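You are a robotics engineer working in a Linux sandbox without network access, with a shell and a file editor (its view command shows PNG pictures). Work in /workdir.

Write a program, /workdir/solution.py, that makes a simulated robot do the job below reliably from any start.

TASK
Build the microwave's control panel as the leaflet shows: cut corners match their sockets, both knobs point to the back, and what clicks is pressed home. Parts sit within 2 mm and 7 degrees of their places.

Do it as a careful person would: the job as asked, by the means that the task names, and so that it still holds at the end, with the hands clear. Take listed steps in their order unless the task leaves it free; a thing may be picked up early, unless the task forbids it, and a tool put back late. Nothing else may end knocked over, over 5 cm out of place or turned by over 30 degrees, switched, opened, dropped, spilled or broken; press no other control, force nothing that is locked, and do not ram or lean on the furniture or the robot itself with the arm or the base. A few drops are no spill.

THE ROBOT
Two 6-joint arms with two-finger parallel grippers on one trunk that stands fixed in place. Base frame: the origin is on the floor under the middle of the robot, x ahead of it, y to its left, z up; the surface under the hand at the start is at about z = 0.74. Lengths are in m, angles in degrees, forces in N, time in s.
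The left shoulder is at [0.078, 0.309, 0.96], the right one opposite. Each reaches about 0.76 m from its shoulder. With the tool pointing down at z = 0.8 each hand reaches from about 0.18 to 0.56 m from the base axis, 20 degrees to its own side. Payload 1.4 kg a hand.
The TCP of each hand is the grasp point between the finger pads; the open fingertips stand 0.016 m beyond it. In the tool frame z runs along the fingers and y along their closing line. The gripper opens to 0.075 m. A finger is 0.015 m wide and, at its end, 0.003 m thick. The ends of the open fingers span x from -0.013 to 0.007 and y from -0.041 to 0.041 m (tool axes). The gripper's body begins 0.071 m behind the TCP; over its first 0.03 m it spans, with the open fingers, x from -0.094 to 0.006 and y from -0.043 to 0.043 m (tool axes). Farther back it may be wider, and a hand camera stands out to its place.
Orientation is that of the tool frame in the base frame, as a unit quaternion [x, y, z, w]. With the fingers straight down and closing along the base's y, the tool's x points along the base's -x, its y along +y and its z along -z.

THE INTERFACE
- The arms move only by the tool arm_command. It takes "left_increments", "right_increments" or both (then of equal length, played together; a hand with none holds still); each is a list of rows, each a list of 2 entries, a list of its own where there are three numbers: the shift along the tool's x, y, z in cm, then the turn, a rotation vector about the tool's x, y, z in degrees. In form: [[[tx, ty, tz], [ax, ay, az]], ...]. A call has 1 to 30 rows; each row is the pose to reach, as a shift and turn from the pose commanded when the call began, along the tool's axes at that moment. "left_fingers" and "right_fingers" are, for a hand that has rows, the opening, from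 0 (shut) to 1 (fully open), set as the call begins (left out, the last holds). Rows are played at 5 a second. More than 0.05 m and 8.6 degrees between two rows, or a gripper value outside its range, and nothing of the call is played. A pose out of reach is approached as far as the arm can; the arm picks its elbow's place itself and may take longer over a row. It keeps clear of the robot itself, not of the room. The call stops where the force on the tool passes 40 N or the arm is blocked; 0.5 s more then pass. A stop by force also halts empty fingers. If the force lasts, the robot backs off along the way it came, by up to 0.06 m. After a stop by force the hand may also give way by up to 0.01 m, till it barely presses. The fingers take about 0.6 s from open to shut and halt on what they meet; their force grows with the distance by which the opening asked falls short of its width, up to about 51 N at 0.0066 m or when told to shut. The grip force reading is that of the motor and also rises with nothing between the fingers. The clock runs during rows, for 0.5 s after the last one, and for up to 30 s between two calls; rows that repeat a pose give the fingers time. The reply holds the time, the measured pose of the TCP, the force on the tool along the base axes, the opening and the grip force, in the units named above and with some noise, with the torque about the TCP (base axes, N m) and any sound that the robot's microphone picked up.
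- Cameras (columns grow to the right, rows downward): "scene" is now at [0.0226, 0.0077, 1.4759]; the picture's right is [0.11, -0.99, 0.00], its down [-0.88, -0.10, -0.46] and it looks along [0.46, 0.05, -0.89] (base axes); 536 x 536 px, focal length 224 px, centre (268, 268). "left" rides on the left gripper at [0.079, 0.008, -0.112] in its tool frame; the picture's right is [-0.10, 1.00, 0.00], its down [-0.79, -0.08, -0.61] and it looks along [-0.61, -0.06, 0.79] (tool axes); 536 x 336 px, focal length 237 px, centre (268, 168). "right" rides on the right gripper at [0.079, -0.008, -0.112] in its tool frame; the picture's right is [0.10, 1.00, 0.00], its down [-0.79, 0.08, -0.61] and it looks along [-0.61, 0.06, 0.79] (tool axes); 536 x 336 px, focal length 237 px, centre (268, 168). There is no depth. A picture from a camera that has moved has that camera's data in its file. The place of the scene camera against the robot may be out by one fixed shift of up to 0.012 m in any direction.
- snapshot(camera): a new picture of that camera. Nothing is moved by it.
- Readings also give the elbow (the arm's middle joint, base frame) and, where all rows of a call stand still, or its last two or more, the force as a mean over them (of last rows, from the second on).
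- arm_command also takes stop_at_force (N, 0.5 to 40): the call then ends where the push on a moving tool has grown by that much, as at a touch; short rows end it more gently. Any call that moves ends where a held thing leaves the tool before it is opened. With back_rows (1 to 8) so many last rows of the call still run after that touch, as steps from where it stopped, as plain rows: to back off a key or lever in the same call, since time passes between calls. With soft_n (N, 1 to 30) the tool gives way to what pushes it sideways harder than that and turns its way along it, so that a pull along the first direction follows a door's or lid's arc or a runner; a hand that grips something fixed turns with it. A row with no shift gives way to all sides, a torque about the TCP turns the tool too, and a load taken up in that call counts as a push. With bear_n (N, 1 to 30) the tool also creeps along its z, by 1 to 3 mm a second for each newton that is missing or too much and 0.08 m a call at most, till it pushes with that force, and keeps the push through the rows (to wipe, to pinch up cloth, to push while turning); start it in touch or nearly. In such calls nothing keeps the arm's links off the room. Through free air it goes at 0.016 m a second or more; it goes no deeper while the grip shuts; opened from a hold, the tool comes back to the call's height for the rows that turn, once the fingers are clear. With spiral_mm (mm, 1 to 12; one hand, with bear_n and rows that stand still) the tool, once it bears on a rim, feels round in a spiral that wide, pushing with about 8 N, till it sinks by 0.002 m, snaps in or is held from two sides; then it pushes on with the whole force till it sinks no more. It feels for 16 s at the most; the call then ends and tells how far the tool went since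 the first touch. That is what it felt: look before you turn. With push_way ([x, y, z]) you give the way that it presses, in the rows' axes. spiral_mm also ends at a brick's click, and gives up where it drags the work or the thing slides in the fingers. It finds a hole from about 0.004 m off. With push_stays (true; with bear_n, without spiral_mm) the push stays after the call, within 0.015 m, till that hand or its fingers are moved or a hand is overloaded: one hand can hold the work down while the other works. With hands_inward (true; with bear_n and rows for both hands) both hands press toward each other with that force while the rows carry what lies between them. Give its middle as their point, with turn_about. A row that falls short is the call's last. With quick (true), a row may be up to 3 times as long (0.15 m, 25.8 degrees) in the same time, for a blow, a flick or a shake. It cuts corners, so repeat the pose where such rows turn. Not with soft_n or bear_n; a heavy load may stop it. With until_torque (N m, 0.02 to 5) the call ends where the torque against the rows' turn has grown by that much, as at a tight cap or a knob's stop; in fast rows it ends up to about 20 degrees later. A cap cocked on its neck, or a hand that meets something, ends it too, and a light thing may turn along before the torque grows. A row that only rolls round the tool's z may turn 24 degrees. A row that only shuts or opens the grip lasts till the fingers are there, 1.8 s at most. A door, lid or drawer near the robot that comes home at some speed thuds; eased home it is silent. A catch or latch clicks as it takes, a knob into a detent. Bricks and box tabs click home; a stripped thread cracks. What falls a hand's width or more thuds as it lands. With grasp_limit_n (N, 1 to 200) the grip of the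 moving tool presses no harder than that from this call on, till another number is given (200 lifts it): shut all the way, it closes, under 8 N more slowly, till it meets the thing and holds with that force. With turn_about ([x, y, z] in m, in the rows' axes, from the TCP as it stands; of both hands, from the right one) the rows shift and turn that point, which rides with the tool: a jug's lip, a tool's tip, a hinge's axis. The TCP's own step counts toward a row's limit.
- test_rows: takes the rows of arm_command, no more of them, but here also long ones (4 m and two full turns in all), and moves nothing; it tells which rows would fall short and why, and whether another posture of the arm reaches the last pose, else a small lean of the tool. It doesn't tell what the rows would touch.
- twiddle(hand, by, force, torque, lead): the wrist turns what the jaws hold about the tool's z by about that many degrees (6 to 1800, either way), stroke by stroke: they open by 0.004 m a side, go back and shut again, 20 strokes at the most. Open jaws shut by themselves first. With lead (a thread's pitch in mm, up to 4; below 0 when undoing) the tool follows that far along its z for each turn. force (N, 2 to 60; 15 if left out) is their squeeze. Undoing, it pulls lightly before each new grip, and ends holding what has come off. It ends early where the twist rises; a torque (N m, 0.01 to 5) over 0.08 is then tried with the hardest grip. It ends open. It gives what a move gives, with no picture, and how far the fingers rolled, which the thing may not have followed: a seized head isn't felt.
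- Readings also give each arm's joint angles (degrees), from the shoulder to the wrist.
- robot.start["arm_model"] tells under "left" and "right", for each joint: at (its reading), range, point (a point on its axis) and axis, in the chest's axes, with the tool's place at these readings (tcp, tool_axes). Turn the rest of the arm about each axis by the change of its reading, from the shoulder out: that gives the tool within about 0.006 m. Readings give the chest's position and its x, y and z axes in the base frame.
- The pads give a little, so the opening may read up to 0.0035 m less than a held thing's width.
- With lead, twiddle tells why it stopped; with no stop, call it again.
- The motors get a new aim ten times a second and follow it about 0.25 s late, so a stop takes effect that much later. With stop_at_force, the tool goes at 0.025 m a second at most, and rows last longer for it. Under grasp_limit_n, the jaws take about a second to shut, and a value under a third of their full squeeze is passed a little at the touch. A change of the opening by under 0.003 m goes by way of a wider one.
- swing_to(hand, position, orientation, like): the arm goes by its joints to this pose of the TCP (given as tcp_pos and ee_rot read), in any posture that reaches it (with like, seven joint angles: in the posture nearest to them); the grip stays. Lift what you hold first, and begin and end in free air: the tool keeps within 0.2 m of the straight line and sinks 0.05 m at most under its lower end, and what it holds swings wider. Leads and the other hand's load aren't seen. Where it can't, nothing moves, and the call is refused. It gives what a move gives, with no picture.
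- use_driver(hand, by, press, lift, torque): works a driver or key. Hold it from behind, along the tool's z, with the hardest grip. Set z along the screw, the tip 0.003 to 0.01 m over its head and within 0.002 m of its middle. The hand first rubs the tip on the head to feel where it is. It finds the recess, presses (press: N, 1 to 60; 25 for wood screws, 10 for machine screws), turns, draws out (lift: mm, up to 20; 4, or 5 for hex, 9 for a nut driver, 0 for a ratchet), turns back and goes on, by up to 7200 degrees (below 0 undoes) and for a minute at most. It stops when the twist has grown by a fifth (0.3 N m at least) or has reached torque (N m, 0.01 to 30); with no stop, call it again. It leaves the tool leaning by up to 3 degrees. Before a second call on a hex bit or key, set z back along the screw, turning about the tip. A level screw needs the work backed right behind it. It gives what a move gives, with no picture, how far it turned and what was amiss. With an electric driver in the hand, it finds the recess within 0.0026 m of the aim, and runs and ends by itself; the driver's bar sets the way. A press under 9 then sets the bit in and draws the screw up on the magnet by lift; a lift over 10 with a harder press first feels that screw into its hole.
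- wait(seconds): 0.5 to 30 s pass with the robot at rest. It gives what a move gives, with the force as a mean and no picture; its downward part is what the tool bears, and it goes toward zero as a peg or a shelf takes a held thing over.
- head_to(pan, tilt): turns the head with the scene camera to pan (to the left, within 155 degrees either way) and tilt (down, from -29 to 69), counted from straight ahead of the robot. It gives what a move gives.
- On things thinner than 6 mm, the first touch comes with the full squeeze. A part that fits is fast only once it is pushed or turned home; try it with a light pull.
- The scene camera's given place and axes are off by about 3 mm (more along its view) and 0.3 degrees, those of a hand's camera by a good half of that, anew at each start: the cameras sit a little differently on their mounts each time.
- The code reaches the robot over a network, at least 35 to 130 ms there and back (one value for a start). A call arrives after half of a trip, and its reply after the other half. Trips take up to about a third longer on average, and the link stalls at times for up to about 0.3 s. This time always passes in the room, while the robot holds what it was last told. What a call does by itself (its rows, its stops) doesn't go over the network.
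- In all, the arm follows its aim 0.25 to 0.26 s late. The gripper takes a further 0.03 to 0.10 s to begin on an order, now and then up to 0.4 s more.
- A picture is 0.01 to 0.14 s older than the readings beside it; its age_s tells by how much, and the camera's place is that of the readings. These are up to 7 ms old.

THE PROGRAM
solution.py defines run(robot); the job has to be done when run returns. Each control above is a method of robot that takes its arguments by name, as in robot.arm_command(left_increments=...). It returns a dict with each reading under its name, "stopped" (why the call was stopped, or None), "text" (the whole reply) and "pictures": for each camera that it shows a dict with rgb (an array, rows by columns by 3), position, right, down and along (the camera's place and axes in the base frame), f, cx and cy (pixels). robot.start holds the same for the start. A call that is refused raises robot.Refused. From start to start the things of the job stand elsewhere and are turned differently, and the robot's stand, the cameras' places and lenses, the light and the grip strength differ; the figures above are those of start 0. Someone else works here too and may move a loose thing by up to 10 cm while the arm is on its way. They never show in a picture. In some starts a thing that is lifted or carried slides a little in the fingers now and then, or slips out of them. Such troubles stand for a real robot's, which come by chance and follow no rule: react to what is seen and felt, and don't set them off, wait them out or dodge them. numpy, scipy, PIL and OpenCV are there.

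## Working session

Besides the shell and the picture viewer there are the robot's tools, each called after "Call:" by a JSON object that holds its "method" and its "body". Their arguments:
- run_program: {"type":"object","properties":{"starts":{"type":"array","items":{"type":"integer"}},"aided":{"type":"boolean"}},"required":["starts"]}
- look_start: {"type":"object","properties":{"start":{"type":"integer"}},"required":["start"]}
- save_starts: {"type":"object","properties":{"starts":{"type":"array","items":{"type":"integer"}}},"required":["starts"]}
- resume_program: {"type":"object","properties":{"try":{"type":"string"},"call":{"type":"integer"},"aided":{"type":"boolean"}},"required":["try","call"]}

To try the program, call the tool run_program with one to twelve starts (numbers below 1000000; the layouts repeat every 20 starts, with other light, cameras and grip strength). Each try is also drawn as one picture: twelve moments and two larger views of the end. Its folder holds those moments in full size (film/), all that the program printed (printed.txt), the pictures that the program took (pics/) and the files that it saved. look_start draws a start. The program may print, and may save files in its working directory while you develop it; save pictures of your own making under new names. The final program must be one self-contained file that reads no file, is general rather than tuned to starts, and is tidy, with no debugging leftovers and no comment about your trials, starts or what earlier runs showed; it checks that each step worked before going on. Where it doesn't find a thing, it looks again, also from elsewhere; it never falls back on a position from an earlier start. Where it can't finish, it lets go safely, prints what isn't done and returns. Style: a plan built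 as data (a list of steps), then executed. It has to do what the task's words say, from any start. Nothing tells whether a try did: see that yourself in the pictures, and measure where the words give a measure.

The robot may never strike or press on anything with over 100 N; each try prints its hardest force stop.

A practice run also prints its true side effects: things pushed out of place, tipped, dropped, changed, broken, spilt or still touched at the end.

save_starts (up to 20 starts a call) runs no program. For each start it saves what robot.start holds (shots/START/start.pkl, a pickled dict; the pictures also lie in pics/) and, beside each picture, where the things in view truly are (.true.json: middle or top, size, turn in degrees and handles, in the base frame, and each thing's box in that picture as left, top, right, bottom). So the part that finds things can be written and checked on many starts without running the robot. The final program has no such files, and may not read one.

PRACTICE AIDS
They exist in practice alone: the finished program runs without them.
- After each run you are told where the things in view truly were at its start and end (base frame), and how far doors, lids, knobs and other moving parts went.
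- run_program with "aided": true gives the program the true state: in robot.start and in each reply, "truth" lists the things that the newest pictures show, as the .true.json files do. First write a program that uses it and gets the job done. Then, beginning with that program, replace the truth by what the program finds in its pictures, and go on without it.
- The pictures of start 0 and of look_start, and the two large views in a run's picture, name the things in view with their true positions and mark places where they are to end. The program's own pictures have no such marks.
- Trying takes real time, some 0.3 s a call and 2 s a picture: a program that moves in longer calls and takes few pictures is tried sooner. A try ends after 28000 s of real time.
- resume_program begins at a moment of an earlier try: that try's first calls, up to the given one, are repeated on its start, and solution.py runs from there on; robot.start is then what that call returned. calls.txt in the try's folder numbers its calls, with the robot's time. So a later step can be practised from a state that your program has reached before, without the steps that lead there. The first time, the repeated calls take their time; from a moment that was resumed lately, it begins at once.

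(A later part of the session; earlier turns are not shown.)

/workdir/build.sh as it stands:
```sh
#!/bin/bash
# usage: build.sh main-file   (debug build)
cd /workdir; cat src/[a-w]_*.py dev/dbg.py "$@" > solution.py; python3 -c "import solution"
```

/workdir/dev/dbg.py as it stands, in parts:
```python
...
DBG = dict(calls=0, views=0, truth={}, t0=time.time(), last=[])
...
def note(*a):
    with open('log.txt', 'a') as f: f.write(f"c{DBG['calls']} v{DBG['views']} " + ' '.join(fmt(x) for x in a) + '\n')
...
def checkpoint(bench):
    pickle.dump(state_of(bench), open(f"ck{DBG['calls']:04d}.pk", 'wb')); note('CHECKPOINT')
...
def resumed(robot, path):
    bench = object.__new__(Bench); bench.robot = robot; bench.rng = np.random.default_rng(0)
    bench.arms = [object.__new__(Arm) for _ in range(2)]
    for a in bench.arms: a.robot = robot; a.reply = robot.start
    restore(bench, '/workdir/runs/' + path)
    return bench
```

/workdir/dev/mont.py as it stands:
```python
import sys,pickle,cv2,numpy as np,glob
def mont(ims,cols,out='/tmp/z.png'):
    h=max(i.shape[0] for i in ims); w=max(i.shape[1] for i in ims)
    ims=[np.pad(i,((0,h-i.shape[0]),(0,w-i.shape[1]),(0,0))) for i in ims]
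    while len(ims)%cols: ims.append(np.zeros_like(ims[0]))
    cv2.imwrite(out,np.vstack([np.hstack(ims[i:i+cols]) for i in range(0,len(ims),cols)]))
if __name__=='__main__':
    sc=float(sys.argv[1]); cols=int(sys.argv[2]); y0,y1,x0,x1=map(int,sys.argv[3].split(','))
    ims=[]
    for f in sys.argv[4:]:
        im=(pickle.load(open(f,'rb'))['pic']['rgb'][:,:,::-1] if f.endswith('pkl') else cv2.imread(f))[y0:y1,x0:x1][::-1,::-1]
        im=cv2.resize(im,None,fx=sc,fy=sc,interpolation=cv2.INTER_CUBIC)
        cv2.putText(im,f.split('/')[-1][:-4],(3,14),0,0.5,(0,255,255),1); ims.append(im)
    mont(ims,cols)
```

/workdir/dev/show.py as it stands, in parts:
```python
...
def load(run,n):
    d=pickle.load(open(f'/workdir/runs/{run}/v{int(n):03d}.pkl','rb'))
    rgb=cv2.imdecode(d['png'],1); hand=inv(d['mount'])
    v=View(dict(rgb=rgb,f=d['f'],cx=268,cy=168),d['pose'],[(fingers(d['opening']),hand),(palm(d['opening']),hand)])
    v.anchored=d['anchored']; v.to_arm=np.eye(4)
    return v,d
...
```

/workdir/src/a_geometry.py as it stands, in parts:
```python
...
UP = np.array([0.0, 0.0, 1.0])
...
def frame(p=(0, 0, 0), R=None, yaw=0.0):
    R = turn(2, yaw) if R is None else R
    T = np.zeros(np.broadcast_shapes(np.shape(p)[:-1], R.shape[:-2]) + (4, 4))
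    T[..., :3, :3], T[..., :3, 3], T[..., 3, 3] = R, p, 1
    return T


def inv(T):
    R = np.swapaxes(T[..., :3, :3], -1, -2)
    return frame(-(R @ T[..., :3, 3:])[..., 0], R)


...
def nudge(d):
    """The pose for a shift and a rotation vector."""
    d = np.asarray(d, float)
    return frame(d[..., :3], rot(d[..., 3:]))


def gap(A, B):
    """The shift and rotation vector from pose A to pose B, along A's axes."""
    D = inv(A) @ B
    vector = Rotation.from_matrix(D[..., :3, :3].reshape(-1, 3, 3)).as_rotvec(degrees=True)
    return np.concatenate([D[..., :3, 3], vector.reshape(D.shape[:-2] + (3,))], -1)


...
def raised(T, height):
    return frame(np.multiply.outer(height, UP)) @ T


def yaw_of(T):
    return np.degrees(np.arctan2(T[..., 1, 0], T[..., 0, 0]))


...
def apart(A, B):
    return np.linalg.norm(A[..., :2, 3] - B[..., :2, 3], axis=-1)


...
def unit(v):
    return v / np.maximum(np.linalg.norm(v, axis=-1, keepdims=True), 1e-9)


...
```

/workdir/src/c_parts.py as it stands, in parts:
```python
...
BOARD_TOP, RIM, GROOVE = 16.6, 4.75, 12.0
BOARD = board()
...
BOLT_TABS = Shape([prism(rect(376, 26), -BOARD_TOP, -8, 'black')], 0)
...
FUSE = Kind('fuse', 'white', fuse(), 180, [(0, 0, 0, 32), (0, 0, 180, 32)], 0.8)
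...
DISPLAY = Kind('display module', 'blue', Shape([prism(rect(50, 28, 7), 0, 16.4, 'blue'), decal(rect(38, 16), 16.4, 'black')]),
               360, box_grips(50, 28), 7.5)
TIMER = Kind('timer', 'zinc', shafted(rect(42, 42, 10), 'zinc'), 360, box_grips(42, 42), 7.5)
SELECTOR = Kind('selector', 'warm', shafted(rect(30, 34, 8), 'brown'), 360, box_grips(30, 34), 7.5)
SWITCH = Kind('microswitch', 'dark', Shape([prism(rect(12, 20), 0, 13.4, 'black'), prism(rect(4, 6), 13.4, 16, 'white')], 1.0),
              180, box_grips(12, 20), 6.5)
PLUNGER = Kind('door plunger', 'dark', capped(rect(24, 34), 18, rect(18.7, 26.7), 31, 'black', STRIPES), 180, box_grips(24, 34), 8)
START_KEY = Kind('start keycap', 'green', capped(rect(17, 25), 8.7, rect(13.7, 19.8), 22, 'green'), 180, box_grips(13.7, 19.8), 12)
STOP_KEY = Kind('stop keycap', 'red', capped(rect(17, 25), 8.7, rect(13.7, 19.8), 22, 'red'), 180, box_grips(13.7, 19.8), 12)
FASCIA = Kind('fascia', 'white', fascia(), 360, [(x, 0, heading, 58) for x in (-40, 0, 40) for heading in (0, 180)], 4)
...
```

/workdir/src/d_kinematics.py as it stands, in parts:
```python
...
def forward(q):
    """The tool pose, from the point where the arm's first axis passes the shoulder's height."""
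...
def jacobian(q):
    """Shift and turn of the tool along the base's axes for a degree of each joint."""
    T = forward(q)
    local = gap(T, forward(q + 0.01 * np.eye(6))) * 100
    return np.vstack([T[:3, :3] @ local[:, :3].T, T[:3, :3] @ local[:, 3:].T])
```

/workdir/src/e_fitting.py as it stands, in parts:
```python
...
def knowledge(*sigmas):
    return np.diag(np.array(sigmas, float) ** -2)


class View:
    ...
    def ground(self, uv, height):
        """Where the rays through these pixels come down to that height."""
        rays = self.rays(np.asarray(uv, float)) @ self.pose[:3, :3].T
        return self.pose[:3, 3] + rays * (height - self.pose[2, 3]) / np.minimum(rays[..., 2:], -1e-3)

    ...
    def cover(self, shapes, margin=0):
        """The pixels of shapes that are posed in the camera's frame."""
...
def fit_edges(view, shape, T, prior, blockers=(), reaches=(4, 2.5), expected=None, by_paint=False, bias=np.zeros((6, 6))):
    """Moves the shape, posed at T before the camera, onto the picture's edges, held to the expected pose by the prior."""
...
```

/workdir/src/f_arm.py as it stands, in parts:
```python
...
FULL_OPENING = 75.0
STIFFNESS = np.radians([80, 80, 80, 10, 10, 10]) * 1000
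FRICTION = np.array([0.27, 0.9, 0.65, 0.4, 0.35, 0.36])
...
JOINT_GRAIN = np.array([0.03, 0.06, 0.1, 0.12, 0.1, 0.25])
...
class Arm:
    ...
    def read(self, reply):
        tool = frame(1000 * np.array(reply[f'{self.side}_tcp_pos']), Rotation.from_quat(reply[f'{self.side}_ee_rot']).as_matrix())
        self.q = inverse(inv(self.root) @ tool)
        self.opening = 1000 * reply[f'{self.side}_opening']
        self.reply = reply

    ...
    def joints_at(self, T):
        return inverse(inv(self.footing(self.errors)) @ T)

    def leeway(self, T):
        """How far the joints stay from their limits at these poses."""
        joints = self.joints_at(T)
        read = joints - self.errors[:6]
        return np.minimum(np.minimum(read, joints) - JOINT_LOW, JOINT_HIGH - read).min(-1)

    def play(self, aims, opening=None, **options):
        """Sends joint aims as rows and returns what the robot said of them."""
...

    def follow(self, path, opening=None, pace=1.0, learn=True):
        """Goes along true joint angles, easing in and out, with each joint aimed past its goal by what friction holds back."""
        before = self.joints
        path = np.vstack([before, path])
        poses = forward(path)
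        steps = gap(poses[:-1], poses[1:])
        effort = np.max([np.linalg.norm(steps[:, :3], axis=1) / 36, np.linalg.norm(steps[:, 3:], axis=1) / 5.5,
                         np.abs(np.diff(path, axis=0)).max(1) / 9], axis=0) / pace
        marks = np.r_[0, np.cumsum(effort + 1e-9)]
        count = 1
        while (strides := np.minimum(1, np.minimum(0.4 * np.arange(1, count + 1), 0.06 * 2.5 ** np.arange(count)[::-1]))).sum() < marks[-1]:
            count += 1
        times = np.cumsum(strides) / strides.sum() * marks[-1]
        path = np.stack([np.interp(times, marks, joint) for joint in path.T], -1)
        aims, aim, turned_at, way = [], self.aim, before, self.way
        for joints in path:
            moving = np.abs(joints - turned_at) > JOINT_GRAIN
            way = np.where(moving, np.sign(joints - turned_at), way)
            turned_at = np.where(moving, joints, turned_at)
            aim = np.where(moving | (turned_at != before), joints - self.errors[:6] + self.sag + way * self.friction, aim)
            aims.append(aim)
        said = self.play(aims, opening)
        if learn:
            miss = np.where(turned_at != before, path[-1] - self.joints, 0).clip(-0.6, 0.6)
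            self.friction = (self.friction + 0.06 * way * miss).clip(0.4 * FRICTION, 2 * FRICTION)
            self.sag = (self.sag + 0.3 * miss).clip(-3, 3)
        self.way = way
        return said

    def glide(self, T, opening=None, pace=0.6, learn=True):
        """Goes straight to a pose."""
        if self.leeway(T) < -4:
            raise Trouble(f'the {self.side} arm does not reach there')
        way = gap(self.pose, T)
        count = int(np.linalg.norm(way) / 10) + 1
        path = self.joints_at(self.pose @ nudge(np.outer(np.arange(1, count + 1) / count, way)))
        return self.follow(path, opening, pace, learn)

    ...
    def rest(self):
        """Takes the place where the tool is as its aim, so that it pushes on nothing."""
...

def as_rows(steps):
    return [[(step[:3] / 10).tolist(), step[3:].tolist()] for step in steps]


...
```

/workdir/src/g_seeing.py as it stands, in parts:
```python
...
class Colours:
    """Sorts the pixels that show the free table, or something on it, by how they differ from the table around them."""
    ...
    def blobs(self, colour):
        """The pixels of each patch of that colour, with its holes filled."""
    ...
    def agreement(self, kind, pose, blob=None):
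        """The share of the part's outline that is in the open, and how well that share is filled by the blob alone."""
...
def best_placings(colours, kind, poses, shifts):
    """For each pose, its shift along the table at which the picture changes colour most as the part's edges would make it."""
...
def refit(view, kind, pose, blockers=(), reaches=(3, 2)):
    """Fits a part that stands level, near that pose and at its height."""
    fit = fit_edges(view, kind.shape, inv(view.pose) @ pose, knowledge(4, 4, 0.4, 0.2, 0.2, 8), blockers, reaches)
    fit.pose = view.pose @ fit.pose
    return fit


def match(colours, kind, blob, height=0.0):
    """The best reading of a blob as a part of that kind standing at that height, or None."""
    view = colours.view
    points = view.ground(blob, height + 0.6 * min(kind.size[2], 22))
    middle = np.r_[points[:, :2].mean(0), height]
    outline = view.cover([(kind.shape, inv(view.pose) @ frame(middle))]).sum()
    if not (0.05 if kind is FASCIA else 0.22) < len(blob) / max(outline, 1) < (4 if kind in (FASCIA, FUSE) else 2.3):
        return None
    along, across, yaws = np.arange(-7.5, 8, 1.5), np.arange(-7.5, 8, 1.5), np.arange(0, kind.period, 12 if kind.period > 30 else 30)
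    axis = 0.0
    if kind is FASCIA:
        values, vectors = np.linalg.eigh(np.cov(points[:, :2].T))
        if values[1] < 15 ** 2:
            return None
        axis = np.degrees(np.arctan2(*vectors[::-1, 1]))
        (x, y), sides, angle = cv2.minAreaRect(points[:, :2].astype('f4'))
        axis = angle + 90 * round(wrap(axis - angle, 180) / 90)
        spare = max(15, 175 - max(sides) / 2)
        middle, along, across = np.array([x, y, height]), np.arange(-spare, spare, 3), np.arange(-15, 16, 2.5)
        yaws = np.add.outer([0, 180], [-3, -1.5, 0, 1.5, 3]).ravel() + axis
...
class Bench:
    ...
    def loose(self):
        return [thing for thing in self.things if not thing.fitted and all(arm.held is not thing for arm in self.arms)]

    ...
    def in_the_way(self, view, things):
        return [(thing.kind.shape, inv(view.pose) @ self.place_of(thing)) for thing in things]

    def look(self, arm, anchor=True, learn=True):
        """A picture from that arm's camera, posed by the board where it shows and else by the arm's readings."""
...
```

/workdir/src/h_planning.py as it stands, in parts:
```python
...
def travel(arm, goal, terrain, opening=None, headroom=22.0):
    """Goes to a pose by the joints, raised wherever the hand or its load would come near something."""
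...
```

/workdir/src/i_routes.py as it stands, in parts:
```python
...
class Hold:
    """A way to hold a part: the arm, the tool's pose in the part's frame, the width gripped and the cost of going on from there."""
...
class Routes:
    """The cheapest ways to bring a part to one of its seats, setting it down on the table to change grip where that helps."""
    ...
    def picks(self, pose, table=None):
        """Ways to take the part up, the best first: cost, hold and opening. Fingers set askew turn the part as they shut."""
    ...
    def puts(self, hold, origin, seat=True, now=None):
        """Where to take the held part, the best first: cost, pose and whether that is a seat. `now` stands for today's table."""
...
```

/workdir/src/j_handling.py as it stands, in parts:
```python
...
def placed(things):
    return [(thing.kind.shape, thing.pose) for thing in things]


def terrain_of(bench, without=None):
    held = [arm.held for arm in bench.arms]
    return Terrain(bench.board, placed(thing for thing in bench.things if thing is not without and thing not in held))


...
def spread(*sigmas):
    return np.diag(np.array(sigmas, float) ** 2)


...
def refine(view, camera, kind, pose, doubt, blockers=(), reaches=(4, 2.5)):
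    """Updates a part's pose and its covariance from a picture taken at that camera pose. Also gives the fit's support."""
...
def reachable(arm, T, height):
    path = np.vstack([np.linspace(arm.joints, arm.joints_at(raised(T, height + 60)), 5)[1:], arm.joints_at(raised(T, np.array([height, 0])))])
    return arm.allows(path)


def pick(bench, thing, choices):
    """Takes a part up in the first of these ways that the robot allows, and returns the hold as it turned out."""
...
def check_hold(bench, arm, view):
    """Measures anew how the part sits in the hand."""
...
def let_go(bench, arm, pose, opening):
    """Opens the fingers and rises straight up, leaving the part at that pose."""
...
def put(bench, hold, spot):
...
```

View /tmp/z.png

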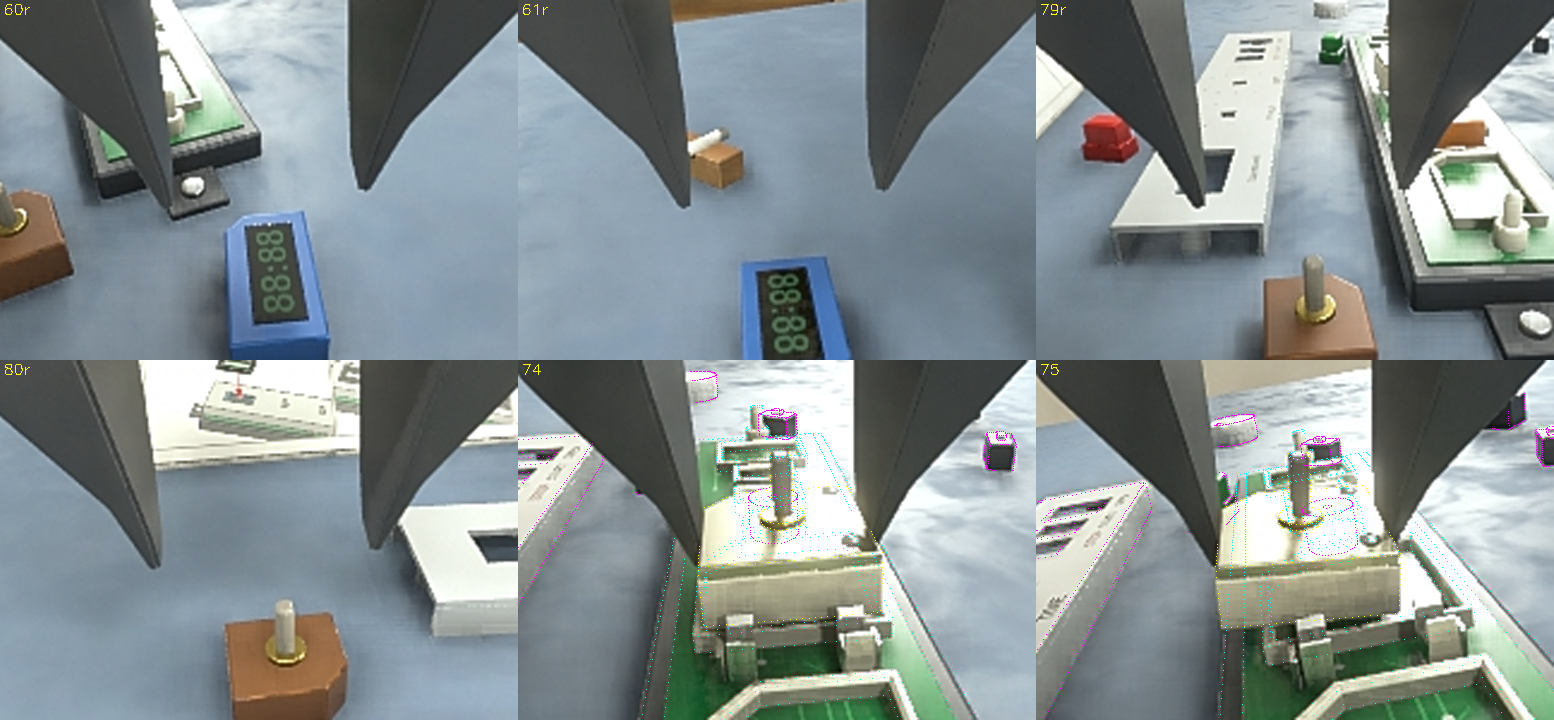

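```bash
cd /workdir && cat > /tmp/t1.py <<'E'
import sys; sys.path[:0]=['/workdir','/workdir/dev']
from show import *
for n,kind,true in ((60,DISPLAY,frame([503,209,0],yaw=-107)),(79,SELECTOR,frame([579,151,0],yaw=-176))):
    v,d=load('017_start0',n)
    T=inv(v.pose)@d['board']
    c=Colours(v,[(BOARD,T),(BOLT_TABS,T)])
    for blob in c.blobs(kind.colour):
        p=v.ground(blob,0.6*min(kind.size[2],22))[:,:2].mean(0)
        if np.linalg.norm(p-true[:2,3])>30: continue
        print(n,p,len(blob))
        g=np.arange(-7.5,8,1.5); shifts=np.array([(x,y,0) for x in g for y in g])
        for pose in best_placings(c,kind,frame(np.r_[p,0],yaw=np.arange(0,360,12)),shifts)[:6]:
            f=refit(v,kind,pose); print('  ',pose[:2,3],yaw_of(pose),f.pose[:3,3],yaw_of(f.pose),f.support,c.agreement(kind,f.pose,blob))
    f=refit(v,kind,true,reaches=(5,4,3,2)); print('true',f.pose[:3,3],yaw_of(f.pose),f.support,c.agreement(kind,f.pose))
    f=fit_edges(v,kind.shape,inv(v.pose)@true,knowledge(4,4,4,1,1,8),reaches=(5,4,3,2)); P=v.pose@f.pose;print('free',P[:3,3],yaw_of(P),f.support)
E
python3 /tmp/t1.py
```

```text
60 [506.88 217.62] 1546
   [503.88 210.12] 72.0 [503.91 210.42  -0.54] 72.332783894079 0.7210571716187438 (np.float64(1.0), np.float64(0.8178377815110673))
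   [503.88 210.12] -108.00000000000001 [503.91 210.45  -0.5 ] -107.60903523397246 0.6661489457871617 (np.float64(1.0), np.float64(0.7972474850059736))
   [514.38 211.62] 156.0 [516.28 212.29   0.07] 161.0664643491875 0.4207630087669057 (np.float64(1.0), np.float64(0.4421860015262752))
   [502.38 210.12] -96.0 [502.83 211.36   0.02] -99.39832257803575 0.44621925626169273 (np.float64(1.0), np.float64(0.6770310502871385))
   [514.38 211.62] -23.999999999999996 [516.42 212.34   0.05] -18.471364209215444 0.42584952506519985 (np.float64(1.0), np.float64(0.46249687769124376))
   [502.38 210.12] 84.0 [503.2  211.48  -0.02] 78.21049172920138 0.503843250102404 (np.float64(1.0), np.float64(0.7326780383539513))
true [502.3  205.22  -0.69] -107.76586181997378 0.8413088113614677 (np.float64(1.0), np.float64(0.8779884583676835))
free [502.28 204.49  -1.85] -107.64383641202878 0.849855426131025
79 [579.06 166.34] 1249
   [579.06 158.84] 0.0 [579.06 157.38  -0.12] 1.6759697919515815 0.5736994725449374 (np.float64(1.0), np.float64(0.8736447039199333))
   [577.56 158.84] -36.000000000000014 [577.08 158.53  -0.12] -38.87644460412837 0.43283500679999354 (np.float64(1.0), np.float64(0.7896857373086221))
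   [577.56 158.84] 12.0 [578.88 156.85  -0.07] 4.783066981165873 0.5457109927096088 (np.float64(1.0), np.float64(0.8843566021867115))
   [577.56 158.84] -167.99999999999997 [578.64 159.06  -0.2 ] -174.66992507989573 0.4602099308840704 (np.float64(1.0), np.float64(0.7979108075532342))
   [579.06 158.84] 180.0 [578.99 157.97  -0.29] -177.37435621325514 0.4940714761598843 (np.float64(1.0), np.float64(0.8320455469703132))
   [574.56 163.34] 108.0 [574.33 162.3    0.04] 106.41360695894802 0.3182221060470236 (np.float64(1.0), np.float64(0.6764354652709749))
true [579.02 150.36   0.05] -176.4631927975702 0.8500371478782056 (np.float64(1.0), np.float64(1.0))
free [579.12 150.43   0.11] -176.23056252327032 0.8494058999607212
```

```bash
cd /workdir && python3 - <<'E'
s=open('src/g_seeing.py').read()
a=s.index("    points = view.ground(blob, height + 0.6")
b=s.index("    if kind is FASCIA:\n        values")
s=s[:a]+'''    waist = height + 0.6 * min(kind.size[2], 22)
    points = view.ground(blob, waist)
    middle = np.r_[points[:, :2].mean(0), height]
    outline = np.argwhere(view.cover([(kind.shape, inv(view.pose) @ frame(middle))]))[:, ::-1]
    if not len(outline) or not (0.05 if kind is FASCIA else 0.22) < len(blob) / len(outline) < (4 if kind in (FASCIA, FUSE) else 2.3):
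        return None
    middle[:2] += (middle[:2] - view.ground(outline, waist)[:, :2].mean(0)).clip(-6, 6)
    sight = middle - view.pose[:3, 3]
    axis = np.degrees(np.arctan2(sight[1], sight[0]))
    along, across, yaws = np.arange(-16, 11, 2.0), np.arange(-7.5, 8, 1.5), np.arange(0, kind.period, 12 if kind.period > 30 else 30)
'''+s[b:]
open('src/g_seeing.py','w').write(s)

s=open('src/f_arm.py').read()
a=s.index("    def follow(self")
b=s.index("    def glide(self")
s=s[:a]+'''    def aims_along(self, path):
        """The aims for true joint angles: each joint is aimed past its goal by what friction holds back. Also tells which joints move."""
        before = self.joints
        aims, aim, turned_at = [], self.aim, before
        for joints in path:
            moving = np.abs(joints - turned_at) > JOINT_GRAIN
            self.way = np.where(moving, np.sign(joints - turned_at), self.way)
            turned_at = np.where(moving, joints, turned_at)
            aim = np.where(turned_at != before, joints - self.errors[:6] + self.sag + self.way * self.friction, aim)
            aims.append(aim)
        return np.array(aims), turned_at != before

    def follow(self, path, opening=None, pace=1.0, learn=True):
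        """Goes along true joint angles, easing in and out, and learns from where the joints come to rest."""
        path = np.vstack([self.joints, path])
        poses = forward(path)
        steps = gap(poses[:-1], poses[1:])
        effort = np.max([np.linalg.norm(steps[:, :3], axis=1) / 36, np.linalg.norm(steps[:, 3:], axis=1) / 5.5,
                         np.abs(np.diff(path, axis=0)).max(1) / 9], axis=0) / pace
        marks = np.r_[0, np.cumsum(effort + 1e-9)]
        count = 1
        while (strides := np.minimum(1, np.minimum(0.4 * np.arange(1, count + 1), 0.06 * 2.5 ** np.arange(count)[::-1]))).sum() < marks[-1]:
            count += 1
        aims, moved = self.aims_along(between(path, marks, np.cumsum(strides) / strides.sum() * marks[-1]))
        self.play(aims, opening)
        if learn:
            miss = np.where(moved, path[-1] - self.joints, 0).clip(-0.6, 0.6)
            self.friction = (self.friction + 0.06 * self.way * miss).clip(0.4 * FRICTION, 2 * FRICTION)
            self.sag = (self.sag + 0.3 * miss).clip(-3, 3)

    def work(self, strokes, at):
        """Goes through strokes of (rows, tool pose, force), pushing with that world force at the tool's point `at`.

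        The joints are springs, so aiming them off by the torque that the force needs gives the force without tilting the hand.
        """
        keys = [np.r_[self.joints, np.zeros(6)]]
        for _, T, force in strokes:
            joints = self.joints_at(T)
            J = jacobian(joints)
            torque = J[:3].T @ force + np.radians(J[3:].T @ np.cross(T[:3, :3] @ at, force))
            keys.append(np.r_[joints, np.degrees(np.degrees(torque) / 1000 / STIFFNESS)])
        marks = np.cumsum([0] + [rows for rows, _, _ in strokes])
        path, loads = np.hsplit(between(np.array(keys), marks, np.arange(1, marks[-1] + 1)), 2)
        return self.play(self.aims_along(path)[0] + loads)

'''+s[b:]
s=s.replace("STIFFNESS = np.radians([80, 80, 80, 10, 10, 10]) * 1000","STIFFNESS = np.array([80.0, 80, 80, 10, 10, 10])")
s=s.replace('''def as_rows''','''def between(points, marks, times):
    return np.stack([np.interp(times, marks, column) for column in points.T], -1)


def as_rows''')
open('src/f_arm.py','w').write(s)
E
./build.sh dev/x_seat.py && python3 - <<'E'
import sys; sys.path[:0]=['/workdir','/workdir/dev']
from show import *
for n,kind,true in ((60,DISPLAY,frame([503,209,0],yaw=-107)),(79,SELECTOR,frame([579,151,0],yaw=-176))):
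    v,d=load('017_start0',n)
    T=inv(v.pose)@d['board']
    c=Colours(v,[(BOARD,T),(BOLT_TABS,T)])
    for blob in c.blobs(kind.colour):
        t=match(c,kind,blob)
        if t: print(t.pose[:2,3],yaw_of(t.pose),t.score)
q=np.array([-30,30,80,50,20,10.])
J=jacobian(q); F=np.array([0,0,-10.])
dq=np.degrees(np.degrees(J[:3].T@F)/1000/STIFFNESS); print(dq, J[:3]@dq, forward(q))
E
```

```text
[502.3  205.21] -107.75151031212039 0.7215475039394084
[579.02 150.36] -176.46406197836248 0.8507570116570119
[-0.    3.02  2.07  2.23 -2.68  0.65] [-12.79  16.49 -36.53] [[  -0.7     0.7     0.11  357.62]
 [   0.59    0.66   -0.46 -263.86]
 [  -0.39   -0.26   -0.88  -32.44]
 [   0.      0.      0.      1.  ]]
```

```bash
cd /workdir && cat > dev/x_seat.py <<'E'
@dataclass
class Step:
    kind: Kind
    x: float
    foot: float
    entry: float
    over: bool = False


PLAN = [Step(TIMER, 14, 0, RIM), Step(DISPLAY, -114, 0, RIM), Step(SELECTOR, -44, 0, RIM),
        Step(SWITCH, 74, 0, RIM), Step(SWITCH, 98, 0, RIM), Step(PLUNGER, 126, 0, RIM), Step(START_KEY, 98, 9, 16, True), Step(STOP_KEY, 74, 9, 16, True)]
OFFSET = 2.4
rng = np.random.default_rng(1)

def truth_at(goal):
    return [(np.array(t['centre'])*1000, np.array(t['foot_top_z'])*1000, t['tilt']) for t in DBG['last'] if apart(frame(np.array(t['centre'])*1000), goal) < 16]

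def canted(step, corner, offset, height):
    size = step.kind.size[:2]
    dip = np.clip(0.11 * size.min(), 1.5, 3.5)
    slope = np.degrees(dip / size) * corner
    shift = (1 if step.over else -1) * offset * corner
    return nudge([*shift, step.entry - step.foot + height, -slope[1], slope[0], 0])


def seat(bench, hold, step, goal, skip=False):
    arm = hold.arm
    rise = step.entry - step.foot
    note('SEAT', yaw_of(goal), 'pitch', np.degrees(np.arcsin(-hold.tool[2, 0])), 'heading', yaw_of(goal @ hold.tool) - 180, 'leeway', arm.leeway(goal @ hold.tool))
    def measure(want, learn=False):
        view = bench.look(arm, learn=learn)
        check_hold(bench, arm, view)
        miss = gap(want, view.pose @ inv(arm.mount) @ arm.in_hand)
        note('  MISS', view.anchored, miss, truth_at(goal))
        return view, miss
    if not skip:
        travel(arm, raised(goal, rise + 18) @ inv(arm.in_hand), terrain_of(bench))
    view, miss = measure(goal, True)
    checkpoint(bench)
    ahead = -hold.tool[:2, 0]
    corners = sorted((np.array(c) for c in ((1, -1), (-1, 1), (-1, -1))), key=lambda c: -c @ ahead)
    for corner in corners:
        note(' corner', corner, ahead)
        start = goal @ canted(step, corner, OFFSET, 7)
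        for _ in range(3):
            arm.glide(view.to_arm @ start @ inv(arm.in_hand))
            view, miss = measure(start)
            if np.hypot(*miss[:2]) < 1.5: break
        way = goal[:3, :3] @ np.r_[unit(corner * (-1.0 if step.over else 1.0)), 0]
        def tool(P): return view.to_arm @ goal @ P @ inv(arm.in_hand)
        strokes = [(4, tool(canted(step, corner, OFFSET, -0.5)), -3 * UP), (5, tool(canted(step, corner, -0.6, -1)), 3.5 * way - 3 * UP),
                   (2, tool(canted(step, corner, -0.6, -1.5)), 3.5 * way - 3 * UP), (4, tool(frame([0, 0, rise - 3])), 1.5 * way - 4 * UP),
                   (3, tool(frame()), -7 * UP), (2, tool(frame()), -7 * UP), (3, tool(frame()), 0 * UP)]
        arm.work(strokes, arm.in_hand[:3, 3])
        note('  force', np.array(arm.reply[f'{arm.side}_ft_force']))
        view, miss = measure(goal)
        if miss[2] < 1.5 and corner is not corners[-1]:
            arm.glide(raised(arm.pose, rise + 8), learn=False)
            view, miss = measure(goal)
        elif miss[2] >= 1.5:
            arm.glide(raised(arm.pose, 10), learn=False)
            view, miss = measure(goal)
    here = arm.pose
    arm.work([(6, here, -25 * UP), (3, here, -25 * UP)], arm.in_hand[:3, 3])
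    note('  force', np.array(arm.reply[f'{arm.side}_ft_force']), gap(here, arm.pose))
    measure(goal)
    arm.aim = arm.aim; arm.play(np.linspace(arm.aim, arm.q + arm.way * arm.friction, 6)[1:])
    note('  force', np.array(arm.reply[f'{arm.side}_ft_force']), gap(here, arm.pose))
    measure(goal)
    thing = let_go(bench, arm, goal, hold.width + 3)
    thing.fitted = True
    view = bench.look(arm, learn=False)
    new, _, support = refine(view, view.pose, step.kind, goal, spread(1, 1, 2, 2, 2, 2), bench.in_the_way(view, [t for t in bench.things if t.fitted and t is not thing]))
    note('  AFTER', gap(goal, new), support, truth_at(goal))


def fit(bench, step):
    kind = step.kind
    seats = bench.board @ frame([step.x, 0, step.foot], yaw=np.arange(0, 360, kind.period))
    for attempt in range(5):
      try:
        thing = max((t for t in bench.loose() if t.kind is kind), key=lambda t: t.score)
        routes = Routes(bench, kind, seats, placed(t for t in bench.things if t is not thing))
        hold = pick(bench, thing, routes.picks(thing.pose))
      except Trouble as e:
        note('TROUBLE', e)
        if 'moved' in str(e) or 'not where' in str(e): continue
        raise
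      for cost, pose, is_seat in routes.puts(hold, thing.pose):
            if reachable(hold.arm, pose @ hold.tool, 25):
                break
      if is_seat:
            return seat(bench, hold, step, pose)
      put(bench, hold, pose)


def run(robot):
    bench = resumed(robot, '017_start0/ck0203.pk')
    arm = bench.arms[0]
    seat(bench, Hold(arm, inv(arm.in_hand), 42), PLAN[0], bench.board @ frame([14, 0, 0]), True)
    for step in PLAN[1:4]:
        fit(bench, step)
        checkpoint(bench)
E
./build.sh dev/x_seat.py; tail -3 runs/017_start0/calls.txt; grep -n "" runs/017_start0/calls.txt | sed -n '1,3p'
```

```text
225 386.9 s test_rows
226 391.4 s arm_command
227 391.5 s snapshot
1:1 0.2 s snapshot
2:2 3.3 s arm_command
3:3 3.4 s snapshot
```

Call:
{"method": "resume_program", "body": {"try": "017_start0", "call": 203, "aided": true}}

```text
start 0: the program crashed; ended at 384 s after 45 calls; force stops 0; side effects: none; picture: runs/018_start0/film.png
truly, at the start (base frame, m): power selector middle [0.571, 0.163, 0.758], turned -176.0 degrees; clockwork timer middle [0.347, 0.347, 0.758], turned -66.0 degrees; stop keycap middle [0.683, 0.011, 0.751], turned 75.0 degrees; start keycap middle [0.553, -0.163, 0.751], turned 163.0 degrees; door plunger middle [0.375, -0.255, 0.756], turned -137.0 degrees; display module middle [0.496, 0.216, 0.749], turned -107.0 degrees; relay middle [0.37, 0.099, 0.748], turned -9.0 degrees; buzzer middle [0.342, 0.18, 0.747], turned -49.0 degrees; line fuse middle [0.502, 0.342, 0.755], turned -62.0 degrees; microswitch middle [0.383, -0.164, 0.748], turned -18.0 degrees; fascia middle [0.618, -0.048, 0.748], turned -90.0 degrees; display bezel middle [0.754, -0.238, 0.746], turned -159.0 degrees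; small knob middle [0.278, -0.018, 0.749], turned -98.0 degrees; large knob middle [0.547, -0.353, 0.749], turned -42.0 degrees; grooved block middle [0.502, 0.342, 0.747], turned -62.0 degrees
truly, at the end (base frame, m): power selector middle [0.571, 0.163, 0.758], turned -176.0 degrees; clockwork timer middle [0.505, -0.034, 0.774], turned -90.0 degrees; stop keycap middle [0.683, 0.011, 0.751], turned 75.0 degrees; start keycap middle [0.553, -0.163, 0.751], turned 163.0 degrees; door plunger middle [0.375, -0.255, 0.756], turned -137.0 degrees; display module middle [0.496, 0.216, 0.749], turned -107.0 degrees; relay middle [0.505, 0.054, 0.765], turned -89.0 degrees; microswitch middle [0.383, -0.164, 0.748], turned -18.0 degrees; fascia middle [0.618, -0.048, 0.748], turned -90.0 degrees; display bezel middle [0.754, -0.238, 0.746], turned -159.0 degrees; small knob middle [0.278, -0.018, 0.749], turned -98.0 degrees; large knob middle [0.547, -0.353, 0.749], turned -42.0 degrees; grooved block middle [0.502, 0.342, 0.747], turned -62.0 degrees; leaflet middle [0.829, 0.028, 0.873], turned -86.0 degrees
Traceback (most recent call last):
  File "solution.py", line 1541, in run
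    fit(bench, step)
    ~~~^^^^^^^^^^^^^
  File "solution.py", line 1521, in fit
    thing = max((t for t in bench.loose() if t.kind is kind), key=lambda t: t.score)
ValueError: max() iterable argument is empty
```

```bash
cd /workdir && grep -v "settle\|anchor \|in hand\|saw\|track" runs/018_start0/log.txt | cut -c1-230
```

```text
c203 v74 SEAT -91.18 pitch 30.24 heading -90.87 leeway 16.32
c204 v75   MISS True [2.13 3.88 12.56 0.10 -1.05 0.10] [[[509.00 -34.00 787.00] [769.00 805.00] 1]]
c204 v75 CHECKPOINT
c204 v75  corner [1.00 -1.00] [0.86 0.00]
c206 v76   MISS True [-0.84 -3.22 -7.67 0.04 -0.02 -0.16] [[[504.00 -30.00 778.00] [758.00 799.00] 6]]
c208 v77   MISS True [0.32 0.01 1.20 0.01 0.02 -0.03] [[[506.00 -31.00 787.00] [767.00 808.00] 6]]
c209 v77   force [-8.70 3.40 0.30]
c210 v78   MISS True [1.98 -0.15 0.01 -0.81 -0.25 -1.01] [[[505.00 -34.00 774.00] [756.00 792.00] 1]]
c212 v79   MISS True [1.03 -0.98 9.68 -1.24 -0.08 -0.53] [[[505.00 -33.00 784.00] [766.00 802.00] 2]]
c212 v79  corner [-1.00 1.00] [0.86 0.00]
c214 v80   MISS True [0.05 0.32 2.34 0.22 0.53 0.30] [[[505.00 -33.00 788.00] [767.00 809.00] 7]]
c215 v80   force [-2.90 1.40 2.20]
c216 v81   MISS True [1.90 0.13 -0.20 0.20 0.09 -0.36] [[[505.00 -34.00 774.00] [756.00 791.00] 1]]
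c218 v82   MISS True [-0.03 -2.49 5.05 -0.42 0.33 0.09] [[[503.00 -32.00 779.00] [761.00 797.00] 1]]
c218 v82  corner [-1.00 -1.00] [0.86 0.00]
c220 v83   MISS True [-1.86 -2.64 -3.10 -1.01 -0.03 0.14] [[[504.00 -32.00 782.00] [762.00 802.00] 6]]
c222 v84   MISS True [-3.80 -0.95 -2.87 -0.57 0.49 0.24] [[[506.00 -30.00 782.00] [762.00 802.00] 5]]
c224 v85   MISS True [-1.65 0.07 -2.09 -0.12 0.02 0.07] [[[506.00 -32.00 783.00] [763.00 804.00] 6]]
c225 v85   force [2.40 -0.90 1.90]
c226 v86   MISS False [2.95 -0.20 -0.03 0.42 -0.58 -0.49] [[[505.00 -34.00 774.00] [756.00 791.00] 0]]
c227 v86   force [-3.80 3.10 24.30] [8.28 -4.63 3.95 1.07 1.72 -0.88]
c228 v87   MISS False [-2.79 -5.39 -7.77 -0.83 1.42 -0.55] [[[505.00 -34.00 774.00] [756.00 792.00] 1]]
c229 v87   force [-7.70 4.70 2.50] [0.33 -0.11 0.65 0.11 0.49 -0.24]
c230 v88   MISS True [2.21 0.13 -0.15 0.31 0.65 -0.60] [[[505.00 -34.00 774.00] [756.00 792.00] 1]]
c233 v89   AFTER [-0.10 -0.76 0.75 -1.46 0.01 -4.06] 0.68 [[[505.00 -34.00 774.00] [756.00 791.00] 0]]
c234 v89 PICK display module [504.69 210.39] 72.23 left cost 0.01 width 28 opening 48.00 pitch 16.00 heading -287.75
c238 v90 TROUBLE the display module has moved
c239 v90   test left hand would fall short: row 4, 5, 6 (row 4: joint 6 at its end (1 is at the shoulder); short by 0.015 m and 145.0 degrees; another posture of the arm reaches the last pose)
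c240 v90   test left hand would fall short: row 4, 5, 6 (row 4: joint 4, 6 at its end (1 is at the shoulder); short by 0.015 m and 143.0 degrees; another posture of the arm reaches the last pose)
c241 v90   test left hand would fall short: row 4, 5, 6 (row 4: joint 6 at its end (1 is at the shoulder); short by 0.015 m and 145.0 degrees; another posture of the arm reaches the last pose)
c242 v90   test left hand would fall short: row 4, 5, 6 (row 4: joint 6 at its end (1 is at the shoulder); short by 0.015 m and 145.0 degrees; another posture of the arm reaches the last pose)
c243 v90   test left hand would fall short: row 4, 5, 6 (row 4: joint 4, 6 at its end (1 is at the shoulder); short by 0.015 m and 143.0 degrees; another posture of the arm reaches the last pose)
c244 v90 PICK display module [503.71 208.64] -107.27 left cost 0.45 width 28 opening 48.00 pitch 30.00 heading -107.30
c248 v91 TROUBLE the display module is not where it was
```

```bash
cd /workdir && grep "anchor \|in hand" runs/018_start0/log.txt | cut -c1-150 | head -32; grep "saw\|gone" runs/018_start0/log.txt; python3 dev/show.py 018_start0 1.4 all 78 89 90 91
```

```text
c204 v74 anchor left 15 1 0.58 682 [-5.20 3.32 -3.94 -0.30 -0.20 0.10]
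c204 v75   in hand [0.20 0.05 0.35 -0.11 -0.22 0.08] 0.81 sd [0.43 0.14 0.26 0.40 0.37 0.37] opening 40.90
c206 v75 anchor left 15 0 0.59 770 [1.01 0.15 0.42 -0.17 0.48 -0.05]
c206 v76   in hand [0.07 -0.03 0.13 0.19 -0.08 -0.29] 0.75 sd [0.43 0.16 0.26 0.42 0.38 0.43] opening 41.10
c208 v76 anchor left 15 0 0.58 764 [-0.36 -0.19 0.42 -0.32 0.29 -0.03]
c208 v77   in hand [-0.07 -0.05 -0.03 -0.10 -0.15 0.00] 0.75 sd [0.43 0.17 0.26 0.43 0.38 0.45] opening 41.10
c210 v77 anchor left 15 0 0.60 742 [-0.43 0.56 -0.90 -0.00 0.29 -0.17]
c210 v78   in hand [0.10 -0.06 0.14 0.01 0.08 -0.30] 0.69 sd [0.43 0.17 0.26 0.44 0.39 0.46] opening 41.10
c212 v78 anchor left 15 0 0.58 669 [0.22 -0.25 0.29 -0.07 0.34 -0.09]
c212 v79   in hand [-0.18 0.06 -0.13 -0.20 -0.06 0.52] 0.76 sd [0.43 0.15 0.26 0.41 0.38 0.40] opening 41.10
c214 v79 anchor left 15 0 0.59 575 [0.44 0.31 -0.14 -0.04 0.44 -0.28]
c214 v80   in hand [0.05 0.05 0.05 0.11 0.08 0.01] 0.78 sd [0.42 0.15 0.26 0.42 0.38 0.41] opening 41.10
c216 v80 anchor left 15 0 0.59 734 [-0.66 0.11 -0.02 -0.02 0.36 -0.06]
c216 v81   in hand [0.08 -0.01 0.12 0.09 0.38 -0.10] 0.70 sd [0.43 0.16 0.26 0.43 0.38 0.43] opening 41.10
c218 v81 anchor left 15 0 0.60 741 [0.48 -0.19 0.35 -0.05 0.37 -0.15]
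c218 v82   in hand [-0.24 0.08 -0.17 0.11 -0.27 0.32] 0.78 sd [0.43 0.14 0.26 0.41 0.38 0.38] opening 41.10
c220 v82 anchor left 15 0 0.57 615 [0.22 -0.06 0.13 0.11 0.42 -0.08]
c220 v83   in hand [-0.02 -0.00 0.14 -0.05 -0.11 -0.05] 0.74 sd [0.42 0.15 0.26 0.42 0.38 0.40] opening 41.10
c222 v83 anchor left 15 0 0.56 652 [0.64 0.34 -0.19 -0.07 0.45 -0.19]
c222 v84   in hand [0.00 -0.01 -0.02 -0.08 -0.02 -0.15] 0.76 sd [0.42 0.15 0.26 0.41 0.38 0.39] opening 41.10
c224 v84 anchor left 15 0 0.56 644 [0.49 0.33 0.23 -0.13 0.49 -0.18]
c224 v85   in hand [-0.00 -0.03 0.05 -0.15 -0.15 -0.09] 0.75 sd [0.42 0.15 0.26 0.41 0.38 0.40] opening 41.10
c226 v85 no anchor left 0.54 754
c226 v86   in hand [0.14 -0.05 0.04 0.09 0.02 -0.24] 0.67 sd [0.43 0.17 0.26 0.43 0.39 0.45] opening 41.10
c228 v86 no anchor left 0.51 695
c228 v87   in hand [0.12 -0.06 0.04 0.12 0.28 -0.26] 0.68 sd [0.43 0.17 0.26 0.44 0.39 0.46] opening 41.10
c230 v87 anchor left 15 0 0.55 765 [0.26 0.57 -0.92 -0.08 0.35 -0.16]
c230 v88   in hand [0.11 -0.03 -0.00 0.00 0.11 -0.17] 0.69 sd [0.43 0.18 0.26 0.45 0.39 0.47] opening 41.10
c233 v88 anchor left 15 0 0.57 808 [0.50 -0.58 1.67 -0.10 0.43 0.04]
c248 v90 no anchor left 0.44 618
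c238 v90   saw display module [503.71 208.64] -107.27 195.26 [0.79]
c238 v90   saw bezel [513.95 220.88] 70.83 203.78 [0.40 0.39 0.29 0.44]
c248 v91   saw microswitch [586.86 126.11] 96.88 244.12 [0.37 0.44]
c248 v91   saw microswitch [498.70 201.08] -0.55 190.75 [0.39 0.52 0.36 0.38]
```

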